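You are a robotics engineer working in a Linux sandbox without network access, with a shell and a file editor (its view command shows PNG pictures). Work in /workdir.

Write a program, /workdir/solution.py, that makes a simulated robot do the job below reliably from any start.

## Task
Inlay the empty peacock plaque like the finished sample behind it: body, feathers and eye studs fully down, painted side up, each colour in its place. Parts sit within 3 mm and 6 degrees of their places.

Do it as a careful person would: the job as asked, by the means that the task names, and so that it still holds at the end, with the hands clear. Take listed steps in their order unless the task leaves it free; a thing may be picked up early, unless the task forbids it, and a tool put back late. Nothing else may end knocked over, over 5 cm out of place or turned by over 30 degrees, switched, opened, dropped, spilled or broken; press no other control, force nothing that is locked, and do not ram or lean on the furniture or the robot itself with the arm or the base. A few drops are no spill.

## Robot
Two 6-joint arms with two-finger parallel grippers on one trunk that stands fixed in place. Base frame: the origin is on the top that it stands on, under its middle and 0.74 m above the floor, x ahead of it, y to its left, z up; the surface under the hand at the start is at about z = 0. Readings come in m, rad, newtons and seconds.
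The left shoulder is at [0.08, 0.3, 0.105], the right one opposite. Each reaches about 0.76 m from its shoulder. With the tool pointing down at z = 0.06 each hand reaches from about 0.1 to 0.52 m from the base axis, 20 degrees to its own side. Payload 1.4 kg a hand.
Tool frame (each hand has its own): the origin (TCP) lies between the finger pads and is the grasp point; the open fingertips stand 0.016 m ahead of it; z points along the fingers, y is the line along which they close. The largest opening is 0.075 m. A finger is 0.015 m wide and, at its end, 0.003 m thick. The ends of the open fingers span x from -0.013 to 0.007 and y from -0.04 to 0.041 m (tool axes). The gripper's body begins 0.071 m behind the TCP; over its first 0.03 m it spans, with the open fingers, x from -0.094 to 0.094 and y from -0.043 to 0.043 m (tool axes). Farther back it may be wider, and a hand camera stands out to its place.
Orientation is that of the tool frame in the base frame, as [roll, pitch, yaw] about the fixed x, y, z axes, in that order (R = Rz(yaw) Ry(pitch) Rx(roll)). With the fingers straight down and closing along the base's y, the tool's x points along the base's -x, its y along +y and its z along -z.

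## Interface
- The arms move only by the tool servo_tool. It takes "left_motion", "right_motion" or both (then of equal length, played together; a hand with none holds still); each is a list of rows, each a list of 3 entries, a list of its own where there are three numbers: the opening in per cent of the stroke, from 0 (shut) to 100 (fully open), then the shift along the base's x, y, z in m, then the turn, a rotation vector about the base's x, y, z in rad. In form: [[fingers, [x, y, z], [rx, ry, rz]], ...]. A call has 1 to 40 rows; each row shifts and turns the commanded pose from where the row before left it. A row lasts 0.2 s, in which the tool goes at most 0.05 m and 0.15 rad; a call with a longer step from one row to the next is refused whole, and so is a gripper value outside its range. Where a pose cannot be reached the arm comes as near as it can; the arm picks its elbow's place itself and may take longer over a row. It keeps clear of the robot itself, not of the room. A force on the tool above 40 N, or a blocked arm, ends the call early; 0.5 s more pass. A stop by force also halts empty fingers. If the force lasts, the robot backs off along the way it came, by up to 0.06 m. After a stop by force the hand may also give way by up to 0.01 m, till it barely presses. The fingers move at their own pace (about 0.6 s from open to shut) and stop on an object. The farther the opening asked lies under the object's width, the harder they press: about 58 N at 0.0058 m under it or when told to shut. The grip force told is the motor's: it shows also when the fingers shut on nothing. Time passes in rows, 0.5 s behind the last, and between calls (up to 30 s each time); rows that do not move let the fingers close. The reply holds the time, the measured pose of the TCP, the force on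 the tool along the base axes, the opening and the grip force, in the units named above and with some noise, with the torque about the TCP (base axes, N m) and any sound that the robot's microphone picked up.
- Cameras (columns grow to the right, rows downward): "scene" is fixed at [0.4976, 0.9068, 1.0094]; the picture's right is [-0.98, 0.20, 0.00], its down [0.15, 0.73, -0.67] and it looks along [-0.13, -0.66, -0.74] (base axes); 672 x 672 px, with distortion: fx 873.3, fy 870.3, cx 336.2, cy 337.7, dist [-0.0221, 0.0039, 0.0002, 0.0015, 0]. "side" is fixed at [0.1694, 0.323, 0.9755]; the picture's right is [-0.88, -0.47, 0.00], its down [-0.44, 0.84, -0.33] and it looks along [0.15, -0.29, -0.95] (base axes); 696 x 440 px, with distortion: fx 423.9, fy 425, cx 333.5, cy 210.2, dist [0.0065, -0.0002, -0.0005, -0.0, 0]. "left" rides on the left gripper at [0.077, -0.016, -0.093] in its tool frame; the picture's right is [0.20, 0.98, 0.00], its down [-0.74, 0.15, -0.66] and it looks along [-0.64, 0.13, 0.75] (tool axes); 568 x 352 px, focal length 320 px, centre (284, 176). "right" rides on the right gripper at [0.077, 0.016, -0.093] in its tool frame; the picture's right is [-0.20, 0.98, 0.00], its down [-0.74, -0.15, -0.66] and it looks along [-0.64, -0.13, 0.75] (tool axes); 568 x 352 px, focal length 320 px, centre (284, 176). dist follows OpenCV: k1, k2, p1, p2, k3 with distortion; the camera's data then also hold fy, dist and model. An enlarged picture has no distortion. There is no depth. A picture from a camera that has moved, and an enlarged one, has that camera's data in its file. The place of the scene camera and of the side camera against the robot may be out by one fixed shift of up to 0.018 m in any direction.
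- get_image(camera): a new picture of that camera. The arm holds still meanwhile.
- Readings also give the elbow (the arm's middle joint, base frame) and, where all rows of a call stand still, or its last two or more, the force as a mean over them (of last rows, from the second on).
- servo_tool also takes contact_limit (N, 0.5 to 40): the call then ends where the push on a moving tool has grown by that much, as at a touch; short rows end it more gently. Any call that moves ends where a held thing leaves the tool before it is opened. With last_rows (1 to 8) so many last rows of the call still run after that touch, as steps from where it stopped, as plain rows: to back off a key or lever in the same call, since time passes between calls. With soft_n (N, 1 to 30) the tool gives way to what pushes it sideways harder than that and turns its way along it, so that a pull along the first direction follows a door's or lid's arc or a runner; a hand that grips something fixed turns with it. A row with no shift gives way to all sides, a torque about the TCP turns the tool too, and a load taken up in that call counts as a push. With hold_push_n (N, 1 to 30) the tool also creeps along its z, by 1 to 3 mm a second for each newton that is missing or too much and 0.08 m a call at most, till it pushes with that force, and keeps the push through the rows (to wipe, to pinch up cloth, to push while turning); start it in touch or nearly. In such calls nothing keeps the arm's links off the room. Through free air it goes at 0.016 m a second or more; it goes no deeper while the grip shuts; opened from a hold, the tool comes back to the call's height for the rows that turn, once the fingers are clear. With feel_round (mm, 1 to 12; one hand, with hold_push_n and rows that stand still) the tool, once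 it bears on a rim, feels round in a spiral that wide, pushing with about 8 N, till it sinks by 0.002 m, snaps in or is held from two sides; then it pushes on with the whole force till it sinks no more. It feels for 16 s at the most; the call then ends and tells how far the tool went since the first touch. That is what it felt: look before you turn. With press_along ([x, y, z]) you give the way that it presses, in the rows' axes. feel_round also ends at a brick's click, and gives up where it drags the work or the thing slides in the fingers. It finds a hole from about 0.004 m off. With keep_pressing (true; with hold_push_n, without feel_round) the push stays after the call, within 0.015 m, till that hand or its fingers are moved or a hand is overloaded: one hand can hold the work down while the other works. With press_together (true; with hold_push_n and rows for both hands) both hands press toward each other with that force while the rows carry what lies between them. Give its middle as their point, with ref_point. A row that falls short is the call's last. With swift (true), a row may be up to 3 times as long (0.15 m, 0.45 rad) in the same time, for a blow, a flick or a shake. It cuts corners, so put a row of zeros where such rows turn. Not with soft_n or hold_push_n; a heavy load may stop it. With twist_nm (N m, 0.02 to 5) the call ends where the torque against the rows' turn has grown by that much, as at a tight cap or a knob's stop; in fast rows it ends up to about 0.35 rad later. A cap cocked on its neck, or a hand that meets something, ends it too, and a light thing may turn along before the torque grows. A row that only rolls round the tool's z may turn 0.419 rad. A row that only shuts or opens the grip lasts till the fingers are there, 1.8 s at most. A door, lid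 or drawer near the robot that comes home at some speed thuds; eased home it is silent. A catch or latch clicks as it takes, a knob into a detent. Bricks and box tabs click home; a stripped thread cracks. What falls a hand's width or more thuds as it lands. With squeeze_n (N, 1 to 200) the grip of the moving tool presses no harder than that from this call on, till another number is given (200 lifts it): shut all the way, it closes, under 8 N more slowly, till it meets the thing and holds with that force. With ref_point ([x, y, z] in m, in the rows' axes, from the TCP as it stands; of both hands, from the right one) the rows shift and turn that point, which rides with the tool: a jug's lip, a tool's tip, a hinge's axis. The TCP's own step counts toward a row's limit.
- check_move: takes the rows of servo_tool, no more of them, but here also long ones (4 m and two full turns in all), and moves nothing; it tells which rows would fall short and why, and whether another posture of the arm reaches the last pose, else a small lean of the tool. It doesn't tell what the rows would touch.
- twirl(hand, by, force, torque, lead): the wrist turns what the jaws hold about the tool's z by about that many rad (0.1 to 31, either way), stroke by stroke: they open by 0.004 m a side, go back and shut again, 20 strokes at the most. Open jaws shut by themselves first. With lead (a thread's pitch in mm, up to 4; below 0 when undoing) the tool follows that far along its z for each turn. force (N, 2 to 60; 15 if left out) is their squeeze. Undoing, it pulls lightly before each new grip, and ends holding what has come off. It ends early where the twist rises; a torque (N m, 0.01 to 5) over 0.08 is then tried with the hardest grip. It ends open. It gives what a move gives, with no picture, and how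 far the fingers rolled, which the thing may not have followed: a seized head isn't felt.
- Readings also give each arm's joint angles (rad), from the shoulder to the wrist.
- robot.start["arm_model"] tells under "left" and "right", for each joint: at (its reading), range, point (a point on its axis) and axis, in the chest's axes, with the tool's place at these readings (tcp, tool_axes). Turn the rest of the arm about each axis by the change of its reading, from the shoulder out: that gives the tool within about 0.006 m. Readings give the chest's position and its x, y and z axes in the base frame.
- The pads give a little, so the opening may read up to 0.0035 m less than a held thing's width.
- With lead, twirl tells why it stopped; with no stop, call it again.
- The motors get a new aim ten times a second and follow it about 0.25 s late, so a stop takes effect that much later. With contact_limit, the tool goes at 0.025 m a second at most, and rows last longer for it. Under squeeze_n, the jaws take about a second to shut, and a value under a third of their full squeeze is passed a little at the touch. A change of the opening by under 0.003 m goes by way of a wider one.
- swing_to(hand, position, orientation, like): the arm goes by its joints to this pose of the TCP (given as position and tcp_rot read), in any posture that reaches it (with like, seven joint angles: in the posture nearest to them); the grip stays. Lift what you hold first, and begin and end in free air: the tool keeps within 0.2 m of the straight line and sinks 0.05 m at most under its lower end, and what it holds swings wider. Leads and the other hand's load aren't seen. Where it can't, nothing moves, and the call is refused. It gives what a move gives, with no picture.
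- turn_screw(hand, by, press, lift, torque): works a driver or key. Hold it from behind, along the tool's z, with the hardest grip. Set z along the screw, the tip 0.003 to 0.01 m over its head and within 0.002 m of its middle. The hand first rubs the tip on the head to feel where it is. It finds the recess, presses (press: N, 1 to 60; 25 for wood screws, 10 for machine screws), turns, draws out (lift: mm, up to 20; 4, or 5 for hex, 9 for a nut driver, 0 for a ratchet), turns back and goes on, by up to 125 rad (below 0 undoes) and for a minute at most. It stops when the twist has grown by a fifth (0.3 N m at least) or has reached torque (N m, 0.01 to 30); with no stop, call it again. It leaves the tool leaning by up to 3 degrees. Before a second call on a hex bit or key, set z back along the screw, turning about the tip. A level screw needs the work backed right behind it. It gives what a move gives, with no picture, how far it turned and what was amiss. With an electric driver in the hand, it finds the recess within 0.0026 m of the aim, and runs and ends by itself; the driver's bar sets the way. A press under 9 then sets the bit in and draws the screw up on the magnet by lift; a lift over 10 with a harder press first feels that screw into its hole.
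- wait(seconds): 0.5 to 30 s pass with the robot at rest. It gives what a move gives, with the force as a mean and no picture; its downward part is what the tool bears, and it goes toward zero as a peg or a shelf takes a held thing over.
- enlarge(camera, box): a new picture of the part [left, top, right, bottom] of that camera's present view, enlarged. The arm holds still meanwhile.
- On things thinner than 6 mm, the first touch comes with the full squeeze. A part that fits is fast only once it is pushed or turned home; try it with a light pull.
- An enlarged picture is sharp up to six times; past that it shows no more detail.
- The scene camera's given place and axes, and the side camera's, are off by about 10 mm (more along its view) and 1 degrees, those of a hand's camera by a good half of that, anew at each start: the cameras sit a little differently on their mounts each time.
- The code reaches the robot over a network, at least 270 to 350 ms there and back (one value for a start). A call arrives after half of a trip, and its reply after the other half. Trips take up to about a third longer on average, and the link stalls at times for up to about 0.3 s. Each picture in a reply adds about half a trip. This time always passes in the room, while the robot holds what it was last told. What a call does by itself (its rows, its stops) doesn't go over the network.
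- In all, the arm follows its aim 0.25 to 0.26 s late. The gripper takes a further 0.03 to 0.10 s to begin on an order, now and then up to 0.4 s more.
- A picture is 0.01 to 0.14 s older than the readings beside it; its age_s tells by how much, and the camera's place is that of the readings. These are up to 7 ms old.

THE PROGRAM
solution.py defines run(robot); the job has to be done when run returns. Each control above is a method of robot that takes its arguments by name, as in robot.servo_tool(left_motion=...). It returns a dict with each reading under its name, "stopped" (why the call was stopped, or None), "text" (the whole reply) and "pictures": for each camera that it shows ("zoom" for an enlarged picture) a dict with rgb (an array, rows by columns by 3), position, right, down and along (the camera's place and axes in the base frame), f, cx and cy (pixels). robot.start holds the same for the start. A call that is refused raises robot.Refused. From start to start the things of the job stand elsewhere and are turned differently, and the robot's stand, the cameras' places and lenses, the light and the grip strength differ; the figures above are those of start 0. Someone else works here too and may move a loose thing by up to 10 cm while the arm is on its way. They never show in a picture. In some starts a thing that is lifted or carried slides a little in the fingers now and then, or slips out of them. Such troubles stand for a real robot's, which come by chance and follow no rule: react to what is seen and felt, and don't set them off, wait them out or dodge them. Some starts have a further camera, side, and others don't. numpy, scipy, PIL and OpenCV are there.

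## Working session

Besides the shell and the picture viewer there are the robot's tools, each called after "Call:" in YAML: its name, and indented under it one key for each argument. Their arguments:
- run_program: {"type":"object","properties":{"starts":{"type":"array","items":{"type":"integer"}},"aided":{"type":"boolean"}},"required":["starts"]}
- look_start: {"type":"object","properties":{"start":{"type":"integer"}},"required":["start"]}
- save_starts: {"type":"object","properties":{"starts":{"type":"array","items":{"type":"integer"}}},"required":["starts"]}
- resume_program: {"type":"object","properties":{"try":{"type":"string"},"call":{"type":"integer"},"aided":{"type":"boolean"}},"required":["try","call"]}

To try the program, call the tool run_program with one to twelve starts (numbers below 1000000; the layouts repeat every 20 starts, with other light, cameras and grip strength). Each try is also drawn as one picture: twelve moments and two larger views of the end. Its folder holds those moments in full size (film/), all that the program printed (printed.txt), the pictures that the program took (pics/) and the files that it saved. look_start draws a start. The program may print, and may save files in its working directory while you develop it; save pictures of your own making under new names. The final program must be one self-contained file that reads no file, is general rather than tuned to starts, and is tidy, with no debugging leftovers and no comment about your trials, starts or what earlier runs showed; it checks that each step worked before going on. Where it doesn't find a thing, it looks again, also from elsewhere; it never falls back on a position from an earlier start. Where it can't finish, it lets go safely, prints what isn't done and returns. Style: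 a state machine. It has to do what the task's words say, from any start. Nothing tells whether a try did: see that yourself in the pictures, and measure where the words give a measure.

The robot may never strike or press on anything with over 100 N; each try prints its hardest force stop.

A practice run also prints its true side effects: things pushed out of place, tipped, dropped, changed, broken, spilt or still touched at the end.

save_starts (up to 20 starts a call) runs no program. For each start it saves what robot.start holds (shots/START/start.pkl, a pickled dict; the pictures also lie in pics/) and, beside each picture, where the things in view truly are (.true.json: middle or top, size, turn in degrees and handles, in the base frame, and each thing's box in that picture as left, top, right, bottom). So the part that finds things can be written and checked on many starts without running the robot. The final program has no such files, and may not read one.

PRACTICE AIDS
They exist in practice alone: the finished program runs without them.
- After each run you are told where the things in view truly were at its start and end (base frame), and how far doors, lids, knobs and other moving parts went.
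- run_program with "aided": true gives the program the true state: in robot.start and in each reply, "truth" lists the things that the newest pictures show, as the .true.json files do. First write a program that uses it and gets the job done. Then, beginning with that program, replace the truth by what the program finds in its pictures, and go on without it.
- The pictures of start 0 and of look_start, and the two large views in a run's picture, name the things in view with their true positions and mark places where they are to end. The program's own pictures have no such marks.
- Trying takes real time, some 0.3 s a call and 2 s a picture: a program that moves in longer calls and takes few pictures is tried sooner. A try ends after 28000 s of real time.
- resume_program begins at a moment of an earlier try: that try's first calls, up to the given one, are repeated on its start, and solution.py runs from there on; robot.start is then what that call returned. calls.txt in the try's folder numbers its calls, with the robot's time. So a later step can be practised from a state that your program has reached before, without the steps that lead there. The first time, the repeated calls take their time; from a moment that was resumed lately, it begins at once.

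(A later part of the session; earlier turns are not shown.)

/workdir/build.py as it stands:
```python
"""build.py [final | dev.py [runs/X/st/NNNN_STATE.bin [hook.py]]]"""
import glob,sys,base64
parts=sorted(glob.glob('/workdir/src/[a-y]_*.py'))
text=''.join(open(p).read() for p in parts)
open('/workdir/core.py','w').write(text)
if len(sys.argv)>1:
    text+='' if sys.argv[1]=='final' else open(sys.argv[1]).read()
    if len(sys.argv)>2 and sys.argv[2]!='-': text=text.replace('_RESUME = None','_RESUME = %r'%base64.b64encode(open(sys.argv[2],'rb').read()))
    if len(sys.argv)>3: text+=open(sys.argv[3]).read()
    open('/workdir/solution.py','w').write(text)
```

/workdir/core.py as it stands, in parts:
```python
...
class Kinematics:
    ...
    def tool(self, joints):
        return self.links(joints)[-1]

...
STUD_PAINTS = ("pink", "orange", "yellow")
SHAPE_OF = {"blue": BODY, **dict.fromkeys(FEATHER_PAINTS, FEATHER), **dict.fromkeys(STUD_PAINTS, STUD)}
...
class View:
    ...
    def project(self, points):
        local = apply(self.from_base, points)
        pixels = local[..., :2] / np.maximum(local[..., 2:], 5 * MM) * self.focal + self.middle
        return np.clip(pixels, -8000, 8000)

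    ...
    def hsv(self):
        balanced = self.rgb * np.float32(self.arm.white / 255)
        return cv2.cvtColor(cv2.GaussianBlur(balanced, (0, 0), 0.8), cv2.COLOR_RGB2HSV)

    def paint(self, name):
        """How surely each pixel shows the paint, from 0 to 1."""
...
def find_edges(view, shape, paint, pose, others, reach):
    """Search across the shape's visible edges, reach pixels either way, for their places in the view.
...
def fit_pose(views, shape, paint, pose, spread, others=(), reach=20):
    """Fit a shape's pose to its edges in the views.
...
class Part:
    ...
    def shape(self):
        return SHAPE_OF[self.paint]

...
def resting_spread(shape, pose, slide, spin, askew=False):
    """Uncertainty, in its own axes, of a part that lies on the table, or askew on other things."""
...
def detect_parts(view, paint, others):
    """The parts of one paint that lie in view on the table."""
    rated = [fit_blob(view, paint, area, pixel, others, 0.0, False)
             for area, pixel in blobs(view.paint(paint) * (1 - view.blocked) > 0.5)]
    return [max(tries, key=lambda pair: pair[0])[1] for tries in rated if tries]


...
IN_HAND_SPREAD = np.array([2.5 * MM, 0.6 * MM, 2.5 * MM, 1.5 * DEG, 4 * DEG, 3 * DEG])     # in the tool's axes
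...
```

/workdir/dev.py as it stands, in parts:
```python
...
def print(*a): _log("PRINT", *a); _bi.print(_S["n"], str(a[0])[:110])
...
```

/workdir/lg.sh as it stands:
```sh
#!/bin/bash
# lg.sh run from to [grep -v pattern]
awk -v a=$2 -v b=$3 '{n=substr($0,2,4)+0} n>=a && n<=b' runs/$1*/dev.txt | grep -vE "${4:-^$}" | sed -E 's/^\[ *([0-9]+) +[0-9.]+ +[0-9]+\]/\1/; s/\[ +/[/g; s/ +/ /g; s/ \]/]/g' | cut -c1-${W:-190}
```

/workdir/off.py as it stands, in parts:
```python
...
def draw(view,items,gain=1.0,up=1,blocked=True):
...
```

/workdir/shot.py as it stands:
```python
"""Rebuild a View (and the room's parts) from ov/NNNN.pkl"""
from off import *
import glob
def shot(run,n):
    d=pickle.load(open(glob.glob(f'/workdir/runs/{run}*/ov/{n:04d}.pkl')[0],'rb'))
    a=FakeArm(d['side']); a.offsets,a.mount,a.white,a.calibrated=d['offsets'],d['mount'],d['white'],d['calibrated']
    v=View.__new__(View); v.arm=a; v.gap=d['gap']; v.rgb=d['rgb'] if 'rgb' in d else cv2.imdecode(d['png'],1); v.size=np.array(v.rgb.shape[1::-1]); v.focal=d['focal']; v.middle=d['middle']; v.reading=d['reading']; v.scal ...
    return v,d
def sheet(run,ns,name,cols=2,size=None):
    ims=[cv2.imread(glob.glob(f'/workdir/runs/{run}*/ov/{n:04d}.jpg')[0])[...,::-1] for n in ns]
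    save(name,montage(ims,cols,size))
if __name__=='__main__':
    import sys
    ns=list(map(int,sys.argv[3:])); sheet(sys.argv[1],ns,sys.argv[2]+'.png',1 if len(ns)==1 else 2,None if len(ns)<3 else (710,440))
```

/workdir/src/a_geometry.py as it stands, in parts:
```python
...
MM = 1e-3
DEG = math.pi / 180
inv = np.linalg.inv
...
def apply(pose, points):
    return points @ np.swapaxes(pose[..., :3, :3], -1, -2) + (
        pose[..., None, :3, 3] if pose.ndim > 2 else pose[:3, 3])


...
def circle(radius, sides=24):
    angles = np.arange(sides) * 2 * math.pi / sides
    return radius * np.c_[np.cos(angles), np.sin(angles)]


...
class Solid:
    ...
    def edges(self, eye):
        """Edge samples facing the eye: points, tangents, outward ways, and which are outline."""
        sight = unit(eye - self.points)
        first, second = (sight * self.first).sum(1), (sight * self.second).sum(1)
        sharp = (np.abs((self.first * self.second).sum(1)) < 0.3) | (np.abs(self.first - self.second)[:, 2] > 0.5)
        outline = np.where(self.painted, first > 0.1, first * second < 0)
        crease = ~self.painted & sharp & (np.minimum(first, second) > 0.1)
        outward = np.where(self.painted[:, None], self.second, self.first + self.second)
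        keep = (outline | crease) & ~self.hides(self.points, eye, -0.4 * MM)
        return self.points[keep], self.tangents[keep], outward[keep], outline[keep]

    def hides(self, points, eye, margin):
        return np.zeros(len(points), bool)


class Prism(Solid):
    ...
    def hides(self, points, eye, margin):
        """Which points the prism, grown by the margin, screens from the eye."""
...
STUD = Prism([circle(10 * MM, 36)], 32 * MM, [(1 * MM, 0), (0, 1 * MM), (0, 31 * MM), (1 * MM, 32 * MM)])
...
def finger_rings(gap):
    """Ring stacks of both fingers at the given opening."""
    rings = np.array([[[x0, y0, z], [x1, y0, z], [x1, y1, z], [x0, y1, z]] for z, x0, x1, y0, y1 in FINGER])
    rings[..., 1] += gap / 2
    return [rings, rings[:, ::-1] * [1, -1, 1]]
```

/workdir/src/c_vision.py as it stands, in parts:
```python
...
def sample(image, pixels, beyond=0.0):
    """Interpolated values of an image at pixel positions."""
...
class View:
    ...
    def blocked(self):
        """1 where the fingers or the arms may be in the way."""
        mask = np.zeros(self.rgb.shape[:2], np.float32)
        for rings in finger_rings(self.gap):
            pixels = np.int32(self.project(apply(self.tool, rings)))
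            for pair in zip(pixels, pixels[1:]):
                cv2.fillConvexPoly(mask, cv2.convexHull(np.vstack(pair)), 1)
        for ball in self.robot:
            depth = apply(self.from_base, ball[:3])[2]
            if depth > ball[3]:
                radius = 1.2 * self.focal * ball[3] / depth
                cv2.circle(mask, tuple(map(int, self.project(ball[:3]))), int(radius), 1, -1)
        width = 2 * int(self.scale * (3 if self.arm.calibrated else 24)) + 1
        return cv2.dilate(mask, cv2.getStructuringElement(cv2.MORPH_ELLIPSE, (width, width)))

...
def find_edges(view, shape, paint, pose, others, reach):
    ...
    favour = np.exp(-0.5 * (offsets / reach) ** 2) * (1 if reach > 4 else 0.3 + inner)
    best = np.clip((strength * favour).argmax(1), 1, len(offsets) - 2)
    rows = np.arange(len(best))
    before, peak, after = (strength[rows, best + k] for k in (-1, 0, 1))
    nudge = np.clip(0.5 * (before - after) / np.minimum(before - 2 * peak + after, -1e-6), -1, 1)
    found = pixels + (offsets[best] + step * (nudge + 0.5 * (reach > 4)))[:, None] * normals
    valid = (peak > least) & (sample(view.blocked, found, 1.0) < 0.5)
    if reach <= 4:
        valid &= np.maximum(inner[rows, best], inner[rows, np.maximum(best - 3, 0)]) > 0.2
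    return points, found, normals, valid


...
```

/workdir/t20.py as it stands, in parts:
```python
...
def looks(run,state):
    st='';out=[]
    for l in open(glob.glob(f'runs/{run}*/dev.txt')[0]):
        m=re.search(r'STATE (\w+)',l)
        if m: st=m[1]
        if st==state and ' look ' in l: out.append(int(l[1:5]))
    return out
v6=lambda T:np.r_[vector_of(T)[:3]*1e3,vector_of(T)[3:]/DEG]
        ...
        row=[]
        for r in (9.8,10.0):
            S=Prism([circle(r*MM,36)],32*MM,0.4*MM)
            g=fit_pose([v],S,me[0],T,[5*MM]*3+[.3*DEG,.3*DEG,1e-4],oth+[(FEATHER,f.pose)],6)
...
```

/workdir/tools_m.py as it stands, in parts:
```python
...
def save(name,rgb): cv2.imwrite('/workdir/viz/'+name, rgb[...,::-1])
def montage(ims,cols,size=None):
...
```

```bash
cd /workdir && W=170 ./lg.sh 010_start104 432 482 "det |check " | head -120
```

```text
432 look l x2.5 q [-23. 32. -20. -12. -9. 63.]
432 fit sight_seat teal [384.4 102.3 21. -0.4 0.3 -46.5] moved [-0.6 -3.3 1. -0.5 0.1 -0.3] s0.72 n87
432 seated stud [1.1 1.1 14.8 -11.3 -15.9 0.2] False
432 PRINT the orange part is not down in the seat of stud 5
432 STATE CHOOSE missing {} known 13
432 STATE APPROACH stud 5 orange at [385.6 103.4 35.8 -11.7 -15.4 -0.8] seat left tilt 0 cost 0.4 goal [387.2 104.2 20. 0. 0. -1.2]
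433 servo l 12 g45 [-10. 6.8 27.1] [3.8 -35.1 -70.2] -> [382.1 94.6 130.4] F [2.5 -1.1 1.1] gap 33.7 
434 look l x1.0 q [-32. 13. -0. -35. -2. -1.]
434 fit approach orange [390.7 99.8 34.6 -21.6 -19.8 -1.7] moved [4.5 -3. -3.2 -9.9 -4.4 -0.] s0.82 n55
434 STATE GRIP 
435 servo l 10 g45 [3.5 1.4 -37.] [-9.3 -4.3 -2.6] -> [385.8 95.2 94.8] F [-1.3 0.2 -0.7] gap 33.7 
436 servo l 5 g45 [-0. 0.7 -21.5] [-0.1 0.4 0.3] -> [385.8 96.7 75.8] F [0.2 -1. 0.4] gap 33.7 
437 servo l 8 g45 [-0. -0.8 -2.5] [-0.1 0.3 0.] -> [386.8 96.2 71.3] F [1.4 0.5 0.8] gap 33.7 
438 servo l 3 g0 [0. 0. 0.] [0. 0. 0.] -> [386. 96. 71.4] F [-0.1 -0.9 0.4] gap 18.9 {'squeeze_n': 30.0} 
439 servo l 4 g0 [-0.2 0.1 20.1] [-0. -0. 0.] -> [385.2 96.3 87.3] F [-0.4 0.5 -1.1] gap 18.5 
439 STATE CARRY 
440 servo l 2 g0 [-0.1 0.1 15.7] [-0. -0. 0.] -> [385.1 96.4 103.4] F [-0.4 -0.4 -1.3] gap 18.5 
441 servo l 7 g0 [7.2 -10.5 -2.2] [22. 18.5 1.1] -> [392.2 85.9 106.1] F [-2.7 2.1 -2.] gap 18.9 
442 servo l 10 g0 [0.2 -0.1 -21.8] [0.6 0.3 0.2] -> [392.8 85.1 82.8] F [-4.9 3.4 -1.7] gap 18.5 
442 STATE ALIGN 
443 look l x1.7 q [-33. 36. -24. -15. 1. -1.]
443 fit sight_held orange [388.1 104.3 49.6 -0.2 -0.2 -1.1] moved [-0.7 0.5 1.6 -0.6 -0.1 0.] s0.71 n30
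443 fit sight_seat teal [386.1 104.3 21.1 -0.3 -0.2 -46.8] moved [-0.8 -0.7 1.1 -0.2 -0.3 -0.6] s0.88 n85
444 servo l 8 g0 [-0.8 0.1 -2.1] [-0.2 0.1 0.1] -> [392. 85.9 78.9] F [1.1 0.5 0.4] gap 18.5 rel [-0.2 0.7 24.3 0.2 0.2 0.2] 
445 servo l 8 g0 [0. -0.7 1.8] [-0.2 -0.2 -0.2] -> [391.9 84.3 83.4] F [0.3 0.4 0.1] gap 18.5 rel [0.1 -1.1 28.7 -0.1 -0.1 -0.1] 
446 servo l 8 g0 [0.1 0.9 -2.7] [0.1 0.1 0.1] -> [392.3 85.7 78.7] F [-1.7 1. -1.2] gap 18.5 rel [0.2 0.3 24. -0.1 0.1 0.1] 
447 look l x1.7 q [-33. 36. -22. -17. 1. -1.]
447 fit sight_held orange [386.9 104.5 45.4 -0. -0.1 -1.] moved [-0. 0.2 0.2 0.4 -0.1 -0.] s0.51 n21
447 fit sight_held orange [399. 96.7 49. -15.2 -27.4 -0.8] moved [-1.8 0.7 0.5 -0.2 -2.8 -0.] s0.23 n8
447 fit sight_held orange [392.7 104. 46.1 -0.9 -13.8 -0.2] moved [-1.5 3.9 0.6 6.9 -1.4 0.] s0.36 n12
447 fit sight_held orange [386.9 104.4 45.3 -0.2 -0.1 -1.] moved [-0. 0.1 0.2 0.3 -0.1 -0.] s0.51 n21
447 fit sight_held orange [387.5 104.7 43.1 1.5 4.2 -0.9] moved [8.2 -4. -0.9 -5.3 -8.2 0.] s0.48 n20
447 fit sight_held orange [376.1 110.9 52.3 10.9 21.9 -0.5] moved [1.4 -0.7 4.4 -3.3 -2.8 0.] s0.18 n8
447 fit sight_held orange [397.5 96.8 42.8 -19.6 -35.3 -0.7] moved [-3.2 0.7 0.9 -4.5 -10.7 -0.] s0.47 n24
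447 fit sight_held orange [395.5 103.7 39.3 0.9 -6.6 -0.5] moved [1.1 3.9 -0.8 8.5 5.8 -0.] s0.53 n19
447 fit sight_held orange [387. 104.5 45.3 -0.1 -0.1 -1.] moved [0. 0.1 6.1 0.4 -0.1 0.] s0.51 n21
447 fit sight_held orange [376.3 107.9 38.7 5.8 8.5 -1.1] moved [-3.1 -0.9 -2.1 -1. -3.8 0.] s0.14 n9
447 fit sight_held orange [372.2 113.9 42.3 12.4 21.4 -0.9] moved [-0.4 0.9 -1.5 -1.7 -3.3 0.] s0.16 n10
447 PRINT align: the part in the hand is not recognised
447 STATE RECOVER 
448 servo l 3 g0 [-0.2 0.1 20.] [-0. -0. -0.] -> [391.5 86.3 98.6] F [-3.6 2.4 -1.8] gap 18.5 
448 STATE CARRY 
449 servo l 2 g0 [-0. 0. -0.] [-0. -0. -0.] -> [392.1 85.8 99.5] F [-2.3 1.7 -1.9] gap 18.5 
450 servo l 8 g0 [-95.1 -131.4 -20.] [0.8 -0.2 -29.] -> [297.2 -44.8 81.5] F [-2. 3.1 -0.8] gap 18.5 
451 servo l 11 g0 [0. -1.1 -39.] [0.5 0.2 -0.2] -> [297.4 -46.4 40.4] F [-1.4 1.3 -0.4] gap 18.5 
451 STATE SET_DOWN 
452 servo l 8 g0 [-0.2 0.5 -0.9] [-0.5 -0.3 0.2] -> [296.1 -45.7 38.4] F [-1. 1.2 -0.9] gap 18.5 
453 servo l 5 g0 [1.2 -0.3 -10.9] [-0. 0.1 0.] -> [297.9 -47.1 35.7] F [0.1 -1.1 3.5] gap 18.5 
454 servo l 2 g0 [0. 0. 4.] [0. 0. 0.] -> [297.8 -46.8 36.] F [0.5 -0.3 0.5] gap 18.5 
455 servo l 3 g35 [0. 0. 0.] [0. 0. 0.] -> [297.4 -46.6 35.1] F [-0.2 1.6 0.4] gap 26.6 {'squeeze_n': 30.0} 
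456 servo l 6 g35 [-0.3 0.5 55.] [-0. -0. -0.] -> [297.5 -45.4 88.8] F [-1.8 3.5 -2.3] gap 26.6 
456 STATE CHOOSE missing {} known 13
456 STATE APPROACH stud 5 orange at [300. -25. 0. 0. 0. -30.] seat left tilt 0 cost 0.4 goal [387.2 104.2 20. 0. 0. -1.2]
457 servo l 2 g45 [-0.3 0.4 3.2] [-0.5 0.4 -0.] -> [297.1 -45.3 91.] F [-0.2 1.8 -1.] gap 33.7 
458 look l x1.0 q [-57. 43. -37. -9. 1. -7.]
458 fit approach orange [301.6 -26.2 -0.3 -0.7 -0. 0.] moved [0. -0.1 -0. -0.2 -0. -0.] s0.85 n75
458 STATE GRIP 
459 servo l 9 g45 [2. -0.8 -34.2] [-0.9 0.1 -0.1] -> [298.9 -46. 54.8] F [-0.7 0.9 -0.8] gap 33.7 
460 servo l 5 g45 [0.3 -0.3 -18.1] [0. -0.4 0.1] -> [298.9 -46.2 37.1] F [1.5 -1.5 0.] gap 33.7 
461 servo l 3 g0 [0. 0. 0.] [0. 0. 0.] -> [299.7 -46.4 38.5] F [0. 0.1 0.7] gap 18.5 {'squeeze_n': 30.0} 
462 servo l 4 g0 [-0.1 0.2 20.] [-0. -0. -0.] -> [298.8 -46.3 56.3] F [-1. 1.5 -0.4] gap 18.5 
462 STATE CARRY 
463 servo l 3 g0 [-0.2 0.3 36.4] [-0. -0. -0.] -> [299.2 -45.5 97.7] F [-1.6 3.6 -1.2] gap 18.5 
464 servo l 8 g0 [94.2 130.8 -5.] [0.8 0.5 28.8] -> [394.5 84. 88.3] F [0.3 0. -0.9] gap 18.5 
465 servo l 8 g0 [-1.1 1.2 -0.6] [-0.5 -0.5 0.1] -> [392.7 85.9 89.7] F [-0.5 0.4 -0.3] gap 18.5 
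465 STATE ALIGN 
466 look l x1.8 q [-33. 35. -24. -15. 1. -1.]
466 fit sight_held orange [387.6 105.1 54.6 0.5 -1.8 -1.] moved [-0. 1. 3.7 0.6 -1.4 0.] s0.84 n36
466 fit sight_seat teal [386.1 103.7 21. -0.1 -0.2 -46.9] moved [-0.4 -1.1 1. -0. -0.2 -0.7] s0.87 n90
467 servo l 9 g0 [0.4 -1.5 -7.9] [-0.6 1.6 -0.1] -> [392.8 84.7 81.7] F [-1.2 1.8 -0.3] gap 18.5 rel [-0.3 0.2 26. 0. 0.1 -0.1] 
468 look l x1.7 q [-33. 36. -24. -15. -1. -2.]
468 fit sight_held orange [386.4 103.6 47.6 -0.4 -0.2 -1.1] moved [-0.2 -0. 0.3 -0.2 -0.1 0.] s0.65 n28
468 fit sight_held orange [400.9 94.9 47.7 -15.1 -26.5 -0.2] moved [-1.5 0.8 -2.9 -0.2 -1.8 0.] s0.23 n8
468 fit sight_held orange [385.2 103.8 50.9 -1.3 -4.5 -0.6] moved [-8. 4. 5.2 6.2 7.9 0.] s0.52 n23
468 fit sight_held orange [386.3 103.5 47.6 -0.6 -0.1 -1.1] moved [-0.2 -0.2 0.4 -0.4 -0.1 0.] s0.63 n27
468 fit sight_held orange [386.8 103.9 45.2 1.4 4.2 -1.4] moved [8.2 -4.4 -1.1 -5.6 -8.2 -0.] s0.48 n21
468 fit sight_held orange [373.9 109.5 55.5 12.9 23.4 -1.6] moved [-0.1 -1.9 4.5 -1.4 -1.2 -0.] s0.20 n10
468 fit sight_held orange [400.9 95.5 43.8 -13. -21.4 -0.4] moved [-0.5 0.9 -1. 1.8 3.3 0.] s0.22 n9
468 fit sight_held orange [386.4 103.4 47.4 -0.8 -0.1 -0.8] moved [-6.1 3.4 7.2 6.7 12.4 0.] s0.61 n27
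468 fit sight_held orange [386.4 103.6 47.5 -0.5 -0.1 -1.1] moved [0. -0. 6.3 -0.2 -0.1 0.] s0.65 n28
468 fit sight_held orange [375.9 109.4 39.6 7.7 10.4 -1.6] moved [-2.5 0.9 -3.7 0.7 -1.9 -0.] s0.09 n6
468 fit sight_held orange [369.5 113.2 46.9 12.4 16.5 -2.4] moved [-2.7 0.9 -0.5 -1.7 -8.1 -0.] s0.10 n7
468 fit sight_seat teal [385.9 104.2 21.2 -0.1 -0.3 -46.9] moved [-0.9 -0.9 1.2 -0. -0.3 -0.7] s0.91 n91
469 servo l 8 g0 [0.3 0.1 -0.1] [0.2 -0.1 0.] -> [393.9 85.1 81.2] F [3.5 -3.9 0.5] gap 18.5 rel [0.8 0.1 25.6 -0.2 0.1 0.3] 
470 servo l 8 g0 [-0.8 -0.3 0.4] [0.2 -0.1 -0.3] -> [392.4 84.3 82.2] F [-2. 1.2 -0.6] gap 18.5 rel [-0.6 -0.6 26.6 0. 0.1 -0.2] 
471 servo l 8 g0 [0.7 0.5 -0.6] [-0.1 -0.1 0.2] -> [392.1 86.2 81.8] F [-2. 1. -0.7] gap 18.5 rel [-1. 1.3 26.2 0.1 0.1 -0.] 
472 look l x1.7 q [-33. 36. -24. -15. -0. -2.]
472 fit sight_held orange [385.3 104.9 47.6 -0.1 -0. -1.2] moved [-0.1 0.1 0. 0.1 0. -0.] s0.63 n27
472 fit sight_held orange [399.8 96.1 48.1 -15.1 -26.8 -0.3] moved [-1.3 0.7 -2.8 -0.3 -2.1 0.] s0.26 n9
472 fit sight_held orange [388.3 104.5 49.5 -1.9 -9.8 -0.4] moved [-4.2 3.9 2.5 5.6 2.6 -0.] s0.46 n19
472 fit sight_held orange [385.4 104.9 47.6 -0.1 -0.1 -1.2] moved [-0. 0.1 0. 0.1 0. -0.] s0.58 n25
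472 fit sight_held orange [382.9 105.5 47.5 1.4 6.4 -1.3] moved [5.1 -3.8 0.1 -5.6 -5.9 0.] s0.46 n21
472 fit sight_held orange [374.8 112.3 54.7 13.4 22.9 -1.8] moved [2.2 -0.3 3.7 -1. -1.6 -0.] s0.19 n9
472 fit sight_held orange [399.8 96.3 45. -14.4 -22.5 -0.7] moved [-0. 0.3 -0.3 0.4 2.3 0.] s0.20 n8
472 fit sight_held orange [391.6 104.3 42.9 0.3 -4.9 -0.5] moved [-0.9 3.8 1.2 7.8 7.5 0.] s0.56 n23
472 fit sight_held orange [385.4 104.9 47.5 -0.2 -0. -1.2] moved [0.2 0.1 5.9 0. 0.1 0.] s0.61 n27
472 fit sight_held orange [384.1 105.1 46.5 1. 5.7 -1.3] moved [5.3 -3.4 5.3 -6. -6.6 -0.] s0.52 n23
472 fit sight_held orange [370. 115.6 44.7 13.3 23.5 -1.7] moved [-0.3 1.6 -2.5 -1.1 -1.1 0.] s0.09 n6
472 fit sight_seat teal [385.7 104.1 21.2 -0.3 -0.2 -46.8] moved [-1. -1.1 1.2 -0.2 -0.3 -0.6] s0.93 n89
472 STATE INSERT 
473 servo l 9 g0 [0.9 -1.4 -14.3] [-0.3 -0. -0.1] -> [394.7 83.6 69.8] F [1. -1. 0.7] gap 18.5 rel [2. -1.2 14.2 -0.2 -0.4 -0.1] 
474 servo l 8 g0 [0. 0. -18.] [0. 0. 0.] -> [394.7 83.8 56.9] F [2.9 -1.8 3.8] gap 18.5 rel [1.9 -0.9 1.2 -0.3 -0.6 0.1] 
474 STATE RELEASE 
475 servo l 2 g0 [0. 0. 4.] [0. 0. 0.] -> [394.3 83.5 57.2] F [1.4 -0.8 1.7] gap 18.5 
476 servo l 3 g35 [0. 0. 0.] [0. 0. 0.] -> [394.6 82.9 57.3] F [-0.8 0.1 1.8] gap 26.6 {'squeeze_n': 30.0} 
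477 servo l 6 g35 [-0.5 0.3 55.] [-0. -0. -0.] -> [393.8 84.2 109.8] F [-3. 2.5 -0.9] gap 26.6 
477 STATE CHECK 
478 look l x2.1 q [-33. 37. -31. -9. -1. -2.]
478 fit sight_seat teal [387.4 104.5 20.8 -0.3 -0.2 -46.2] moved [-0.1 0.4 0.8 -0.2 -0.3 0.1] s0.90 n103
478 seated stud [0.1 0.4 -1. 0. 0.4 0.] True
478 STATE CHOOSE missing {} known 13
478 STATE APPROACH stud 1 orange at [579.6 -21.3 -1. -0.1 -0.2 0.] stage right tilt 35 cost 5.2 goal [180. 65. 0. 0. 0. 45.]
479 servo l 12 g35 [-136.9 342.8 207.9] [0.5 -41. 66.1] -> [256.3 425.2 315.7] F [1.7 -1. 2.1] gap 26.6 
480 servo r 16 g45 [343. 389.6 -213.3] [0.8 7.8 63.9] -> [578.2 -38.5 94.6] F [5.4 2.5 2.1] gap 33.7 
481 look r x1.0 q [27. 56. -57. -33. 1. 1.]
481 fit approach orange [577.4 -18.4 -1.2 -0.2 -0.3 -0.] moved [-2.2 2.9 -0.2 -0.1 -0.1 -0.] s0.34 n18
481 PRINT the orange part is not where it was
481 STATE SEARCH 
482 servo r 11 g100 [-78.6 32.4 55.5] [43.4 40.3 -49.2] -> [501.3 -3.5 144.5] F [3.5 2.6 1.] gap 75.1 
```

```bash
cd /workdir && cat > t29.py <<'EOF'
from t20 import *
ims=[]
for run,n in (('010_start104',447),('010_start104',481),('010_start104',567),('010_start106',61),('010_start106',292),('010_start103',119)):
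    v,d=shot(run,n); me=[p for p in d['parts'] if p[3]][0]; S=SHAPE_OF[me[0]]
    if d['in_hand'] is not None: P=v.tool@d['in_hand']; sp=[3*MM]*3+[3*DEG,3*DEG,1e-4]
    else: P=me[1]; sp=resting_spread(S,P,4*MM,5*DEG)
    g=fit_pose([v],S,me[0],P,sp,(),10); dets=detect_parts(v,me[0],[])
    print(run,n,me[0],v6(P),v6(g.pose),g.support,g.count,[(v6(x.pose)[:3],round(x.quality)) for x in dets])
    im=draw(v,[(S,g.pose,(255,255,255))],220/np.percentile(v.rgb,97),2,True); ims.append(im)
save('c4_c.png',montage(ims,2,(710,440)))
EOF
python3 t29.py; W=150 ./lg.sh 010_start106 182 192 "check "
```

```text
010_start104 447 orange [386.97 104.28  45.19  -0.42   0.02  -1.01] [386.04 104.59  46.24   0.07   1.38  -1.02] 0.46875 15 []
010_start104 481 orange [579.57 -21.29  -1.01  -0.14  -0.21   0.  ] [579.02 -17.57  -1.    -0.2   -0.21  -0.  ] 0.35555555555555557 16 [(array([571.31, -21.11,  -1.15]), 51)]
010_start104 567 pink [ 508.22 -104.45   -0.79   -0.18   -0.11    0.  ] [ 508.22 -104.45   -0.79   -0.18   -0.11    0.  ] 0.0 0 [(array([ 479.96, -152.78,   -1.57]), 61)]
010_start106 61 blue [ 640.93 -119.13    1.44    0.35    0.06 -115.63] [ 639.88 -120.64    1.16    0.38    0.11 -115.42] 0.09195402298850575 8 []
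010_start106 292 orange [ 516.82 -276.32   -3.62    0.28   -0.47    0.  ] [ 515.42 -277.84   -4.76   -0.39   -0.14   -0.  ] 0.9178082191780822 67 [(array([ 514.22, -277.03,   -2.81]), 117)]
010_start103 119 teal [437.87 363.56   1.07  -0.18  -0.24  98.1 ] [436.68 364.53   1.32  -0.08  -0.28  94.45] 0.09826589595375723 17 [(array([427.86, 360.58,  -1.94]), 128)]
182 look l x1.0 q [-33. 42. -38. -9. 9. 46.]
182 fit sight_seat cream [322.6 26.3 29.5 -0. -0. -1.] moved [-0.2 0.3 1.5 -0. -0. -0.4] s1.00 n172
182 seated feather [-0.5 0.2 0.1 0.1 0.7 -0.5] True
182 STATE CHOOSE missing {} known 13
182 STATE APPROACH feather 4 green at [334.4 -230.9 -1.9 -0.2 0.7 -56.1] seat right tilt 16 cost 1.2 goal [431.2 -6.3 20. 0. 0. -16.6]
183 servo l 13 g64 [-184.8 364.7 204.] [10.9 -27.4 24.9] -> [237.9 424.9 299.9] F [-0.3 0.9 1.9] gap 47.9 
184 servo r 9 g75 [85.1 198.2 -228.1] [20. 21.6 -18.8] -> [332.6 -219.2 85.5] F [0.9 -0.4 1.6] gap 56.4 
185 look r x1.0 q [17. 1. 22. -28. -15. -72.]
185 det green [332.3 -237.4 -3.9 -0.3 0.4 -56.5] q160 
185 det purple [459.1 -234.4 -5.4 -0.8 0.5 -97.1] q196 
185 det pink [405. -211.4 -3.9 -0.6 0. -0.] q118 
185 det pink [288.8 -347.2 -2.1 -0.3 0.2 0.] q155 
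185 det orange [221. -300.8 -2. -0.4 0.5 -0.] q127 
185 det orange [505.3 -267.6 -1.5 0. 0.1 0.] q86 
185 det yellow [352.9 -372.8 -1.2 -0.2 -0. -0.] q71 
185 fit approach green [332.4 -237.6 -4.3 -0.5 0.6 -56.4] moved [0.2 -0.1 -0.3 -0.2 0. 0.1] s0.96 n167
185 STATE GRIP 
186 servo r 10 g75 [0.3 -9.2 -40.2] [-0.6 0.3 -0.3] -> [331. -230.9 43.7] F [0.2 0.3 -1.4] gap 56.4 
187 servo r 8 g75 [1.9 2.5 1.6] [0.5 -0.6 0.1] -> [333.6 -229. 46.1] F [-3.5 -2.3 -1.1] gap 56.4 
188 servo r 5 g75 [-0.5 0.7 -20.8] [0.2 0.3 0.1] -> [334. -229. 26.7] F [0.3 0.8 0.3] gap 56.4 
189 servo r 3 g0 [0. 0. 0.] [0. 0. 0.] -> [332.7 -228.7 24.7] F [-1.8 -0.3 0.] gap 0.0 {'squeeze_n': 30.0} 
189 PRINT grip: the fingers did not close on the part
189 STATE RECOVER 
190 servo r 3 g11 [0. 0. 0.] [0. 0. 0.] -> [332.7 -228.6 24.7] F [0.8 0.2 0.2] gap 8.2 {'squeeze_n': 30.0} 
191 servo r 6 g11 [-0.6 -0.2 55.] [-0. -0. -0.] -> [332.5 -228. 77.1] F [0.3 -0.6 -2.2] gap 8.2 
191 STATE SEARCH 
192 servo r 12 g100 [18.5 -25. 107.7] [57.1 -3.7 -54.8] -> [353.9 -253.7 187.3] F [0.2 0.5 -0.9] gap 75.1 
```

View /workdir/viz/c4_c.png

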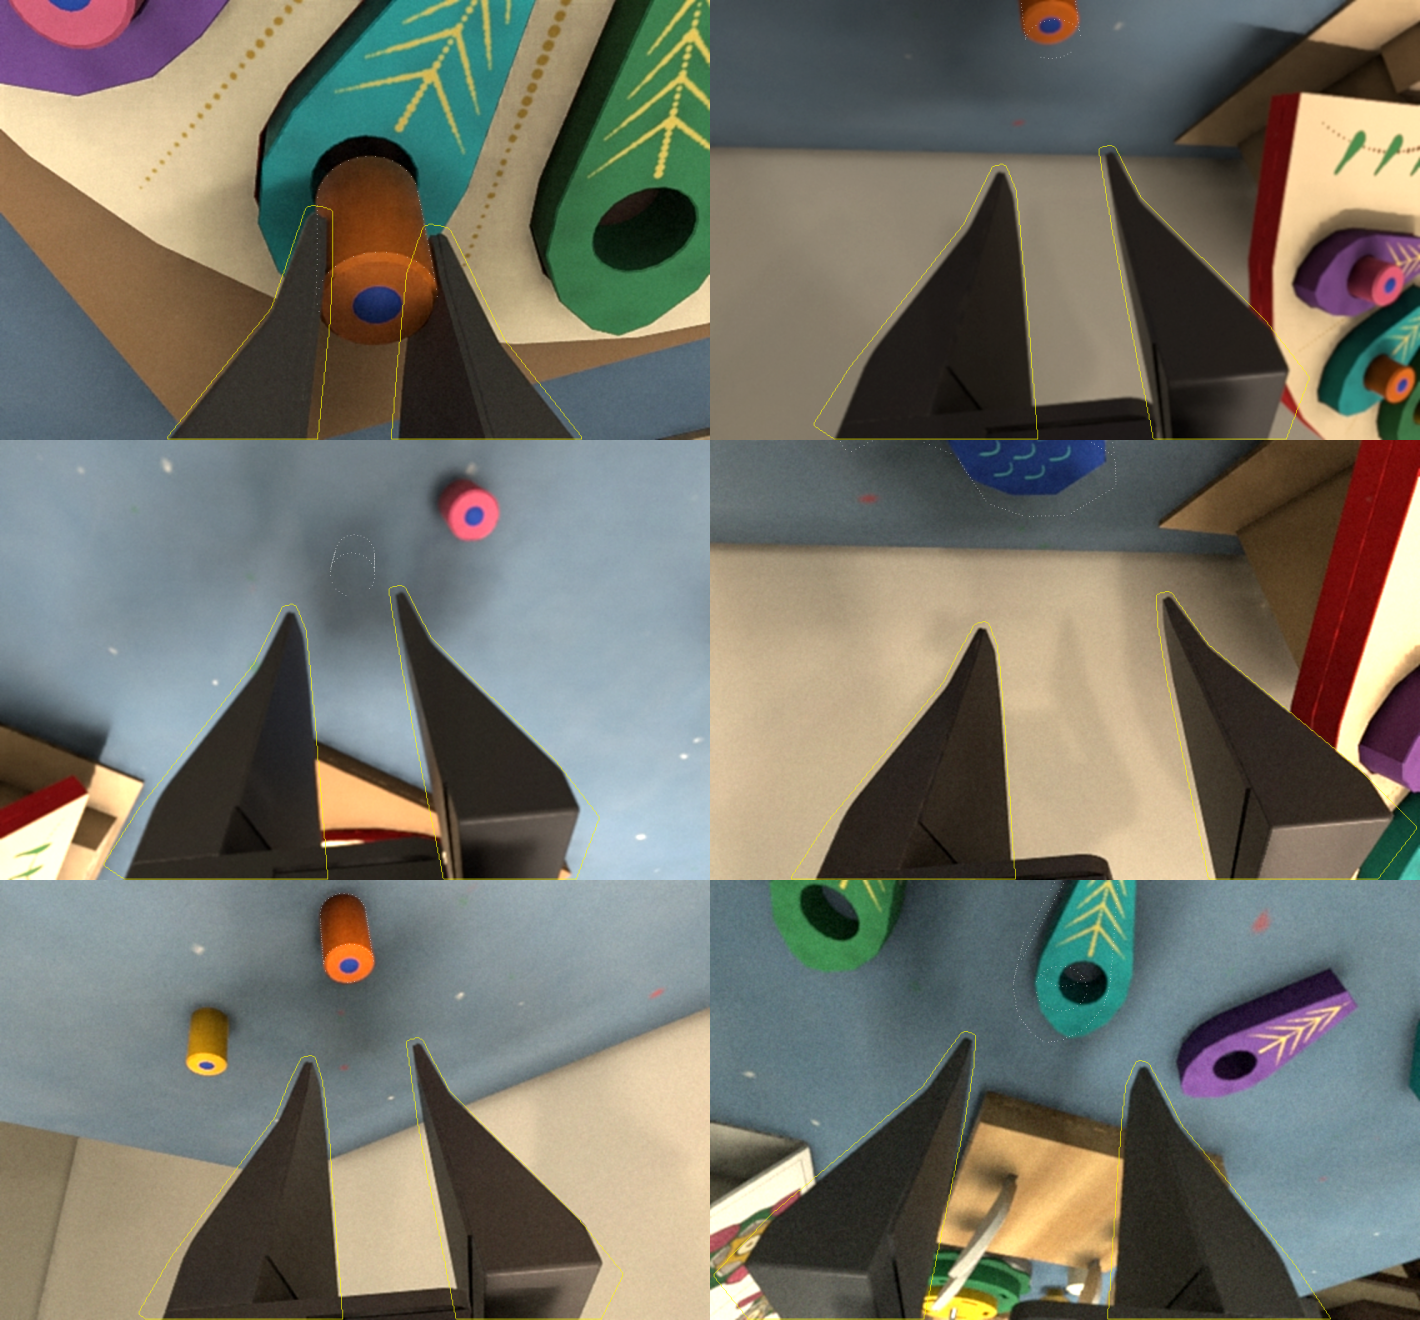

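```bash
cd /workdir && W=150 ./lg.sh 010_start106 291 293 "check " | head -12; cat > t30.py <<'EOF'
from t20 import *
def front_mask(v,xmin,dil):
    mask=np.zeros(v.rgb.shape[:2],np.float32)
    for rings in finger_rings(v.gap):
        rings=rings.copy(); rings[...,0]=np.maximum(rings[...,0],xmin)
        px=np.int32(v.project(apply(v.tool,rings)))
        for pair in zip(px,px[1:]): cv2.fillConvexPoly(mask,cv2.convexHull(np.vstack(pair)),1)
    w=2*int(v.scale*dil)+1
    return cv2.dilate(mask,cv2.getStructuringElement(cv2.MORPH_ELLIPSE,(w,w)))
for mode in ((-1,3),(-1,1.5),(0,3),(0,1.5),(0,0.5)):
  G={};SD=[];SN=[]
  for run in ('010_start103','010_start104','010_start106'):
    last=-99;key=None
    for n in looks(run,'ALIGN'):
        v,d=shot(run,n)
        if d['paint'] not in STUD_PAINTS: continue
        if n-last>8: key=(run,n)
        last=n
        v.blocked=front_mask(v,*mode)
        H=d['in_hand']; sp=np.abs(np.kron(np.eye(2),H[:3,:3].T))@IN_HAND_SPREAD; sp[5]=1e-4
        g=fit_pose([v],STUD,d['paint'],v.tool@H,sp,(),10); H2=inv(v.tool)@g.pose
        R=H2[:3,:3]; SD.append(np.sqrt(np.diag(R@g.covariance[:3,:3]@R.T))*1e3); SN.append((g.support,g.count))
        G.setdefault(key,[]).append(np.r_[H2[:3,3]*1e3,H2[:2,2]/DEG])
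  dev=np.vstack([(np.array(x)-np.mean(x,0))*math.sqrt(len(x)/(len(x)-1)) for x in G.values() if len(x)>1])
  print(mode,'cov sd',np.median(SD,0),'support',np.percentile(SN,[5,50],axis=0).ravel(),'repeat',dev.std(0),'mean',np.mean([np.mean(x,0) for x in G.values()],0))
EOF
python3 t30.py
```

```text
291 servo r 11 g45 [271.3 157.8 -221.3] [12.4 17.1 5.] -> [514. -263.7 94.6] F [2.7 -0.1 1.5] gap 34.0 
292 look r x1.0 q [6. 31. -17. -33. -12. -34.]
292 det orange [514.1 -276.9 -4.1 -0.5 0. -0.] q103 
292 det yellow [510.7 -373.5 -2.5 -0.4 0.1 -0.] q106 
292 fit approach orange [514.5 -276.8 -4.7 -0.5 0. -0.] moved [0.4 0.1 -0.6 -0. 0. 0.] s0.91 n21
292 PRINT the orange part is not where it was
292 STATE SEARCH 
293 servo r 6 g100 [-64.1 68.4 57.5] [32.1 7.1 -19.] -> [453.2 -194.8 148.7] F [2.9 0.6 1.3] gap 74.5 
(-1, 3) cov sd [0.68 0.25 1.46] support [ 0.49 17.3   0.97 30.  ] repeat [0.4  0.17 0.79 0.85 0.25] mean [-1.61  0.08 32.96  2.2   0.11]
(-1, 1.5) cov sd [0.62 0.22 1.31] support [ 0.55 21.    0.97 33.  ] repeat [0.26 0.1  0.58 0.79 0.28] mean [-1.51  0.07 32.83  2.16  0.18]
(0, 3) cov sd [0.7  0.25 1.46] support [ 0.49 17.3   0.97 31.  ] repeat [0.35 0.16 0.72 0.85 0.25] mean [-1.59  0.08 32.94  2.21  0.11]
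(0, 1.5) cov sd [0.62 0.22 1.31] support [ 0.57 21.65  0.95 34.  ] repeat [0.27 0.1  0.58 0.81 0.25] mean [-1.52  0.07 32.84  2.17  0.18]
(0, 0.5) cov sd [0.58 0.21 1.21] support [ 0.63 23.    0.95 37.  ] repeat [0.4  0.17 0.55 0.47 0.25] mean [-1.54  0.05 32.81  2.23  0.13]
```

```bash
cd /workdir && cat > t31.py <<'EOF'
from t20 import *
ims=[]
v,d=shot('010_start106',292); print([(p[0],(p[1][:3,3]*1e3).round()) for p in d['parts'] if p[0]=='orange'])
for run,n in (('010_start104',447),('010_start104',472)):
    v,d=shot(run,n)
    H=d['in_hand']; sp=np.abs(np.kron(np.eye(2),H[:3,:3].T))@IN_HAND_SPREAD; sp[5]=1e-4
    g=fit_pose([v],STUD,d['paint'],v.tool@H,sp,(),10)
    pts,f,nn,ok=find_edges(v,STUD,d['paint'],g.pose,(),2.5)
    u=v.project(apply(g.pose,STUD.centre)).astype(int)
    im=draw(v,[(STUD,g.pose,(255,255,255))],220/np.percentile(v.rgb,97),4,False)
    for p,o in zip(f,ok): cv2.circle(im,tuple(np.int32((p+.5)*4)),3,(0,255,0) if o else (255,0,0),1)
    pm=cv2.resize(np.uint8(v.paint(d['paint'])*255),None,fx=4,fy=4)
    x0=max(0,u[0]*4-300);y0=max(0,u[1]*4-350); ims+= [im[y0:y0+700,x0:x0+600],np.dstack([pm]*3)[y0:y0+700,x0:x0+600]]
    print(v.hsv[u[1]-40:u[1]+60:10,u[0]-15].round(2).tolist())
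save('c4_d.png',montage(ims,4,(375,437)))
EOF
python3 t31.py
```

```text
[('orange', array([ 517., -276.,   -4.])), ('orange', array([ 221., -301.,   -2.])), ('orange', array([ 505., -268.,   -1.]))]
[[23.280000686645508, 0.800000011920929, 0.3700000047683716], [23.799999237060547, 0.8600000143051147, 0.41999998688697815], [23.940000534057617, 0.8600000143051147, 0.4399999976158142], [24.459999084472656, 0.8700000047683716, 0.4699999988079071], [24.700000762939453, 0.8700000047683716, 0.49000000953674316], [24.06999969482422, 0.8199999928474426, 0.6700000166893005], [23.670000076293945, 0.8100000023841858, 0.6299999952316284], [23.739999771118164, 0.8100000023841858, 0.5400000214576721], [21.399999618530273, 0.7599999904632568, 0.4399999976158142], [324.20001220703125, 0.3700000047683716, 0.20000000298023224]]
[[22.489999771118164, 0.8199999928474426, 0.4000000059604645], [23.510000228881836, 0.8600000143051147, 0.4300000071525574], [24.020000457763672, 0.8600000143051147, 0.46000000834465027], [23.139999389648438, 0.8700000047683716, 0.4699999988079071], [24.719999313354492, 0.8600000143051147, 0.5099999904632568], [24.540000915527344, 0.8299999833106995, 0.7099999785423279], [22.969999313354492, 0.8199999928474426, 0.6200000047683716], [23.610000610351562, 0.800000011920929, 0.5699999928474426], [333.739990234375, 0.36000001430511475, 0.30000001192092896], [305.9100036621094, 0.36000001430511475, 0.18000000715255737]]
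```

View /workdir/viz/c4_d.png

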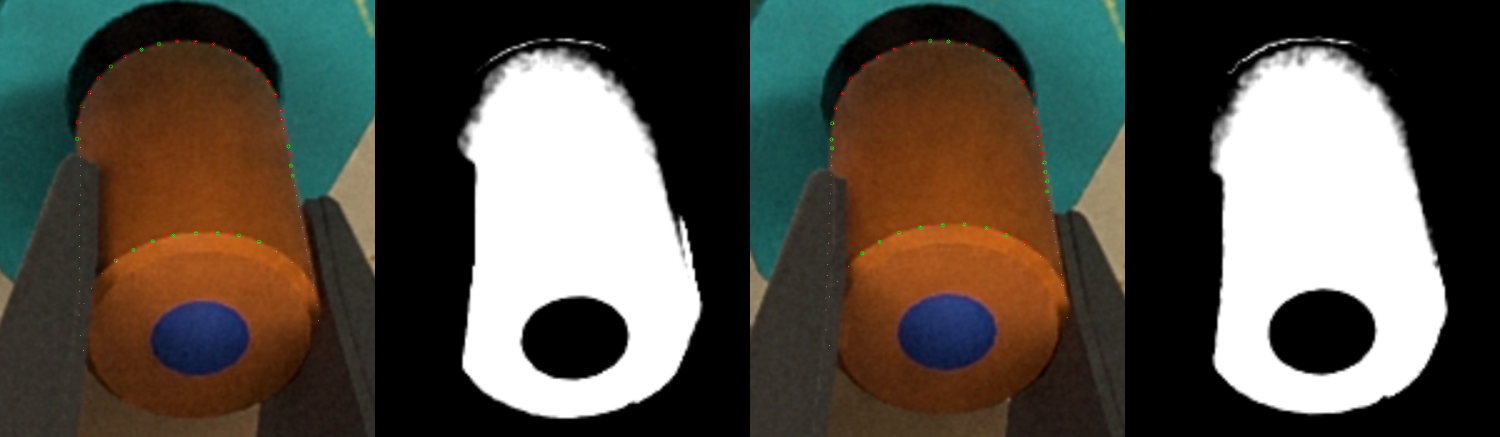

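```bash
cd /workdir && python3 - <<'EOF'
p='src/a_geometry.py'; s=open(p).read()
s=s.replace("~self.hides(self.points, eye, -0.4 * MM)","~self.hides(self.points, eye, -0.9 * MM)")
open(p,'w').write(s)
p='src/c_vision.py'; s=open(p).read()
s=s.replace('''        valid &= np.maximum(inner[rows, best], inner[rows, np.maximum(best - 3, 0)]) > 0.2
''','''        within = found[:, None] - np.array([1.2, 2.7, 4 * view.scale])[:, None] * normals[:, None]
        valid &= sample(view.paint(paint), within).max(1) > 0.2
''')
s=s.replace("(3 if self.arm.calibrated else 24)","(2 if self.arm.calibrated else 24)")
open(p,'w').write(s)
EOF
python3 build.py dev.py; sed -i 's/for mode in .*/for mode in ((-1,3),(-1,2),(0,1.5)):/' t30.py; python3 t30.py; sed -i 's/for r in (9.8,10.0)/for r in (10,)/; s/S=Prism(\[circle(r\*MM,36)\],32\*MM,0.4\*MM)/S=STUD/' t20.py; python3 t20.py | cut -c1-150
```

```text
(-1, 3) cov sd [0.29 0.14 0.49] support [ 0.87 34.    0.99 39.  ] repeat [0.31 0.11 0.8  1.06 0.42] mean [-1.25 -0.01 32.4   2.02  0.17]
(-1, 2) cov sd [0.28 0.13 0.48] support [ 0.88 36.    0.98 42.  ] repeat [0.3  0.1  0.78 1.05 0.42] mean [-1.23 -0.01 32.36  2.03  0.17]
(0, 1.5) cov sd [0.27 0.13 0.44] support [ 0.81 40.    0.96 45.  ] repeat [0.32 0.11 0.82 1.1  0.4 ] mean [-1.27 -0.01 32.45  2.01  0.19]
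103 298 x2.7 eye [ 84. 173.] F s0.56 n89 sd [0.12 0.3  0.37] [ 0.63 -1.63 -3.89] s0.86 n38
103 338 x2.3 eye [ 81. 178.] F s0.97 n119 sd [0.1  0.17 0.22] [ 0.57 -0.17  0.07] s0.93 n43
103 382 x2.4 eye [ 83. 180.] F s0.84 n108 sd [0.1  0.17 0.21] [0.07 0.29 2.97] s0.37 n19
103 407 x2.1 eye [ 94. 173.] F s0.99 n94 sd [0.3  0.29 0.45] [0.22 0.45 0.04] s0.94 n44
103 439 x2.7 eye [ 56. 196.] F s0.77 n92 sd [0.15 0.1  0.3 ] [ 0.28  0.78 -0.03] s0.96 n49
103 469 x2.8 eye [103. 193.] F s0.75 n79 sd [0.19 0.35 0.47] [ 0.11 -0.26 -0.16] s0.94 n34
103 495 x2.3 eye [ 79. 186.] F s0.86 n108 sd [0.2  0.13 0.29] [-0.37 -0.24 -0.29] s0.87 n39
104 406 x2.3 eye [ 54. 198.] F s0.82 n102 sd [0.19 0.14 0.47] [0.42 0.12 0.93] s0.98 n43
104 432 x2.5 eye [ 58. 179.] F s0.85 n106 sd [0.13 0.24 0.35] [ 6.44 -0.18  6.85] s0.42 n22
104 478 x2.1 eye [ 71. 175.] F s0.91 n90 sd [0.23 0.23 0.37] [-0.19 -0.43 -0.29] s0.88 n42
104 522 x2.1 eye [ 70. 170.] F s0.85 n112 sd [0.12 0.16 0.21] [-0.37 -0.2  -0.33] s0.95 n42
104 564 x2.0 eye [ 72. 171.] F s0.93 n106 sd [0.17 0.19 0.28] [ 0.37 -0.64  0.23] s0.88 n43
104 613 x2.2 eye [ 73. 169.] F s0.95 n90 sd [0.29 0.16 0.39] [ 0.03  0.55 -0.72] s0.91 n43
104 656 x2.3 eye [ 73. 172.] F s0.97 n86 sd [0.21 0.17 0.29] [ 0.07 -0.41  0.11] s0.88 n43
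106 318 x2.5 eye [ 44. 206.] F s0.82 n61 sd [0.25 0.2  0.42] [-0.4  -0.56 -0.41] s0.67 n31
106 339 x2.6 eye [ 85. 200.] F s0.81 n106 sd [0.15 0.31 0.43] [ 1.35 -0.04  1.74] s0.40 n19
106 366 x2.3 eye [ 80. 186.] F s0.95 n105 sd [0.26 0.22 0.43] [1.01 0.49 0.52] s0.89 n42
106 392 x2.5 eye [ 64. 199.] F s0.85 n80 sd [0.25 0.21 0.44] [ 0.4   0.79 -0.44] s0.98 n46
```

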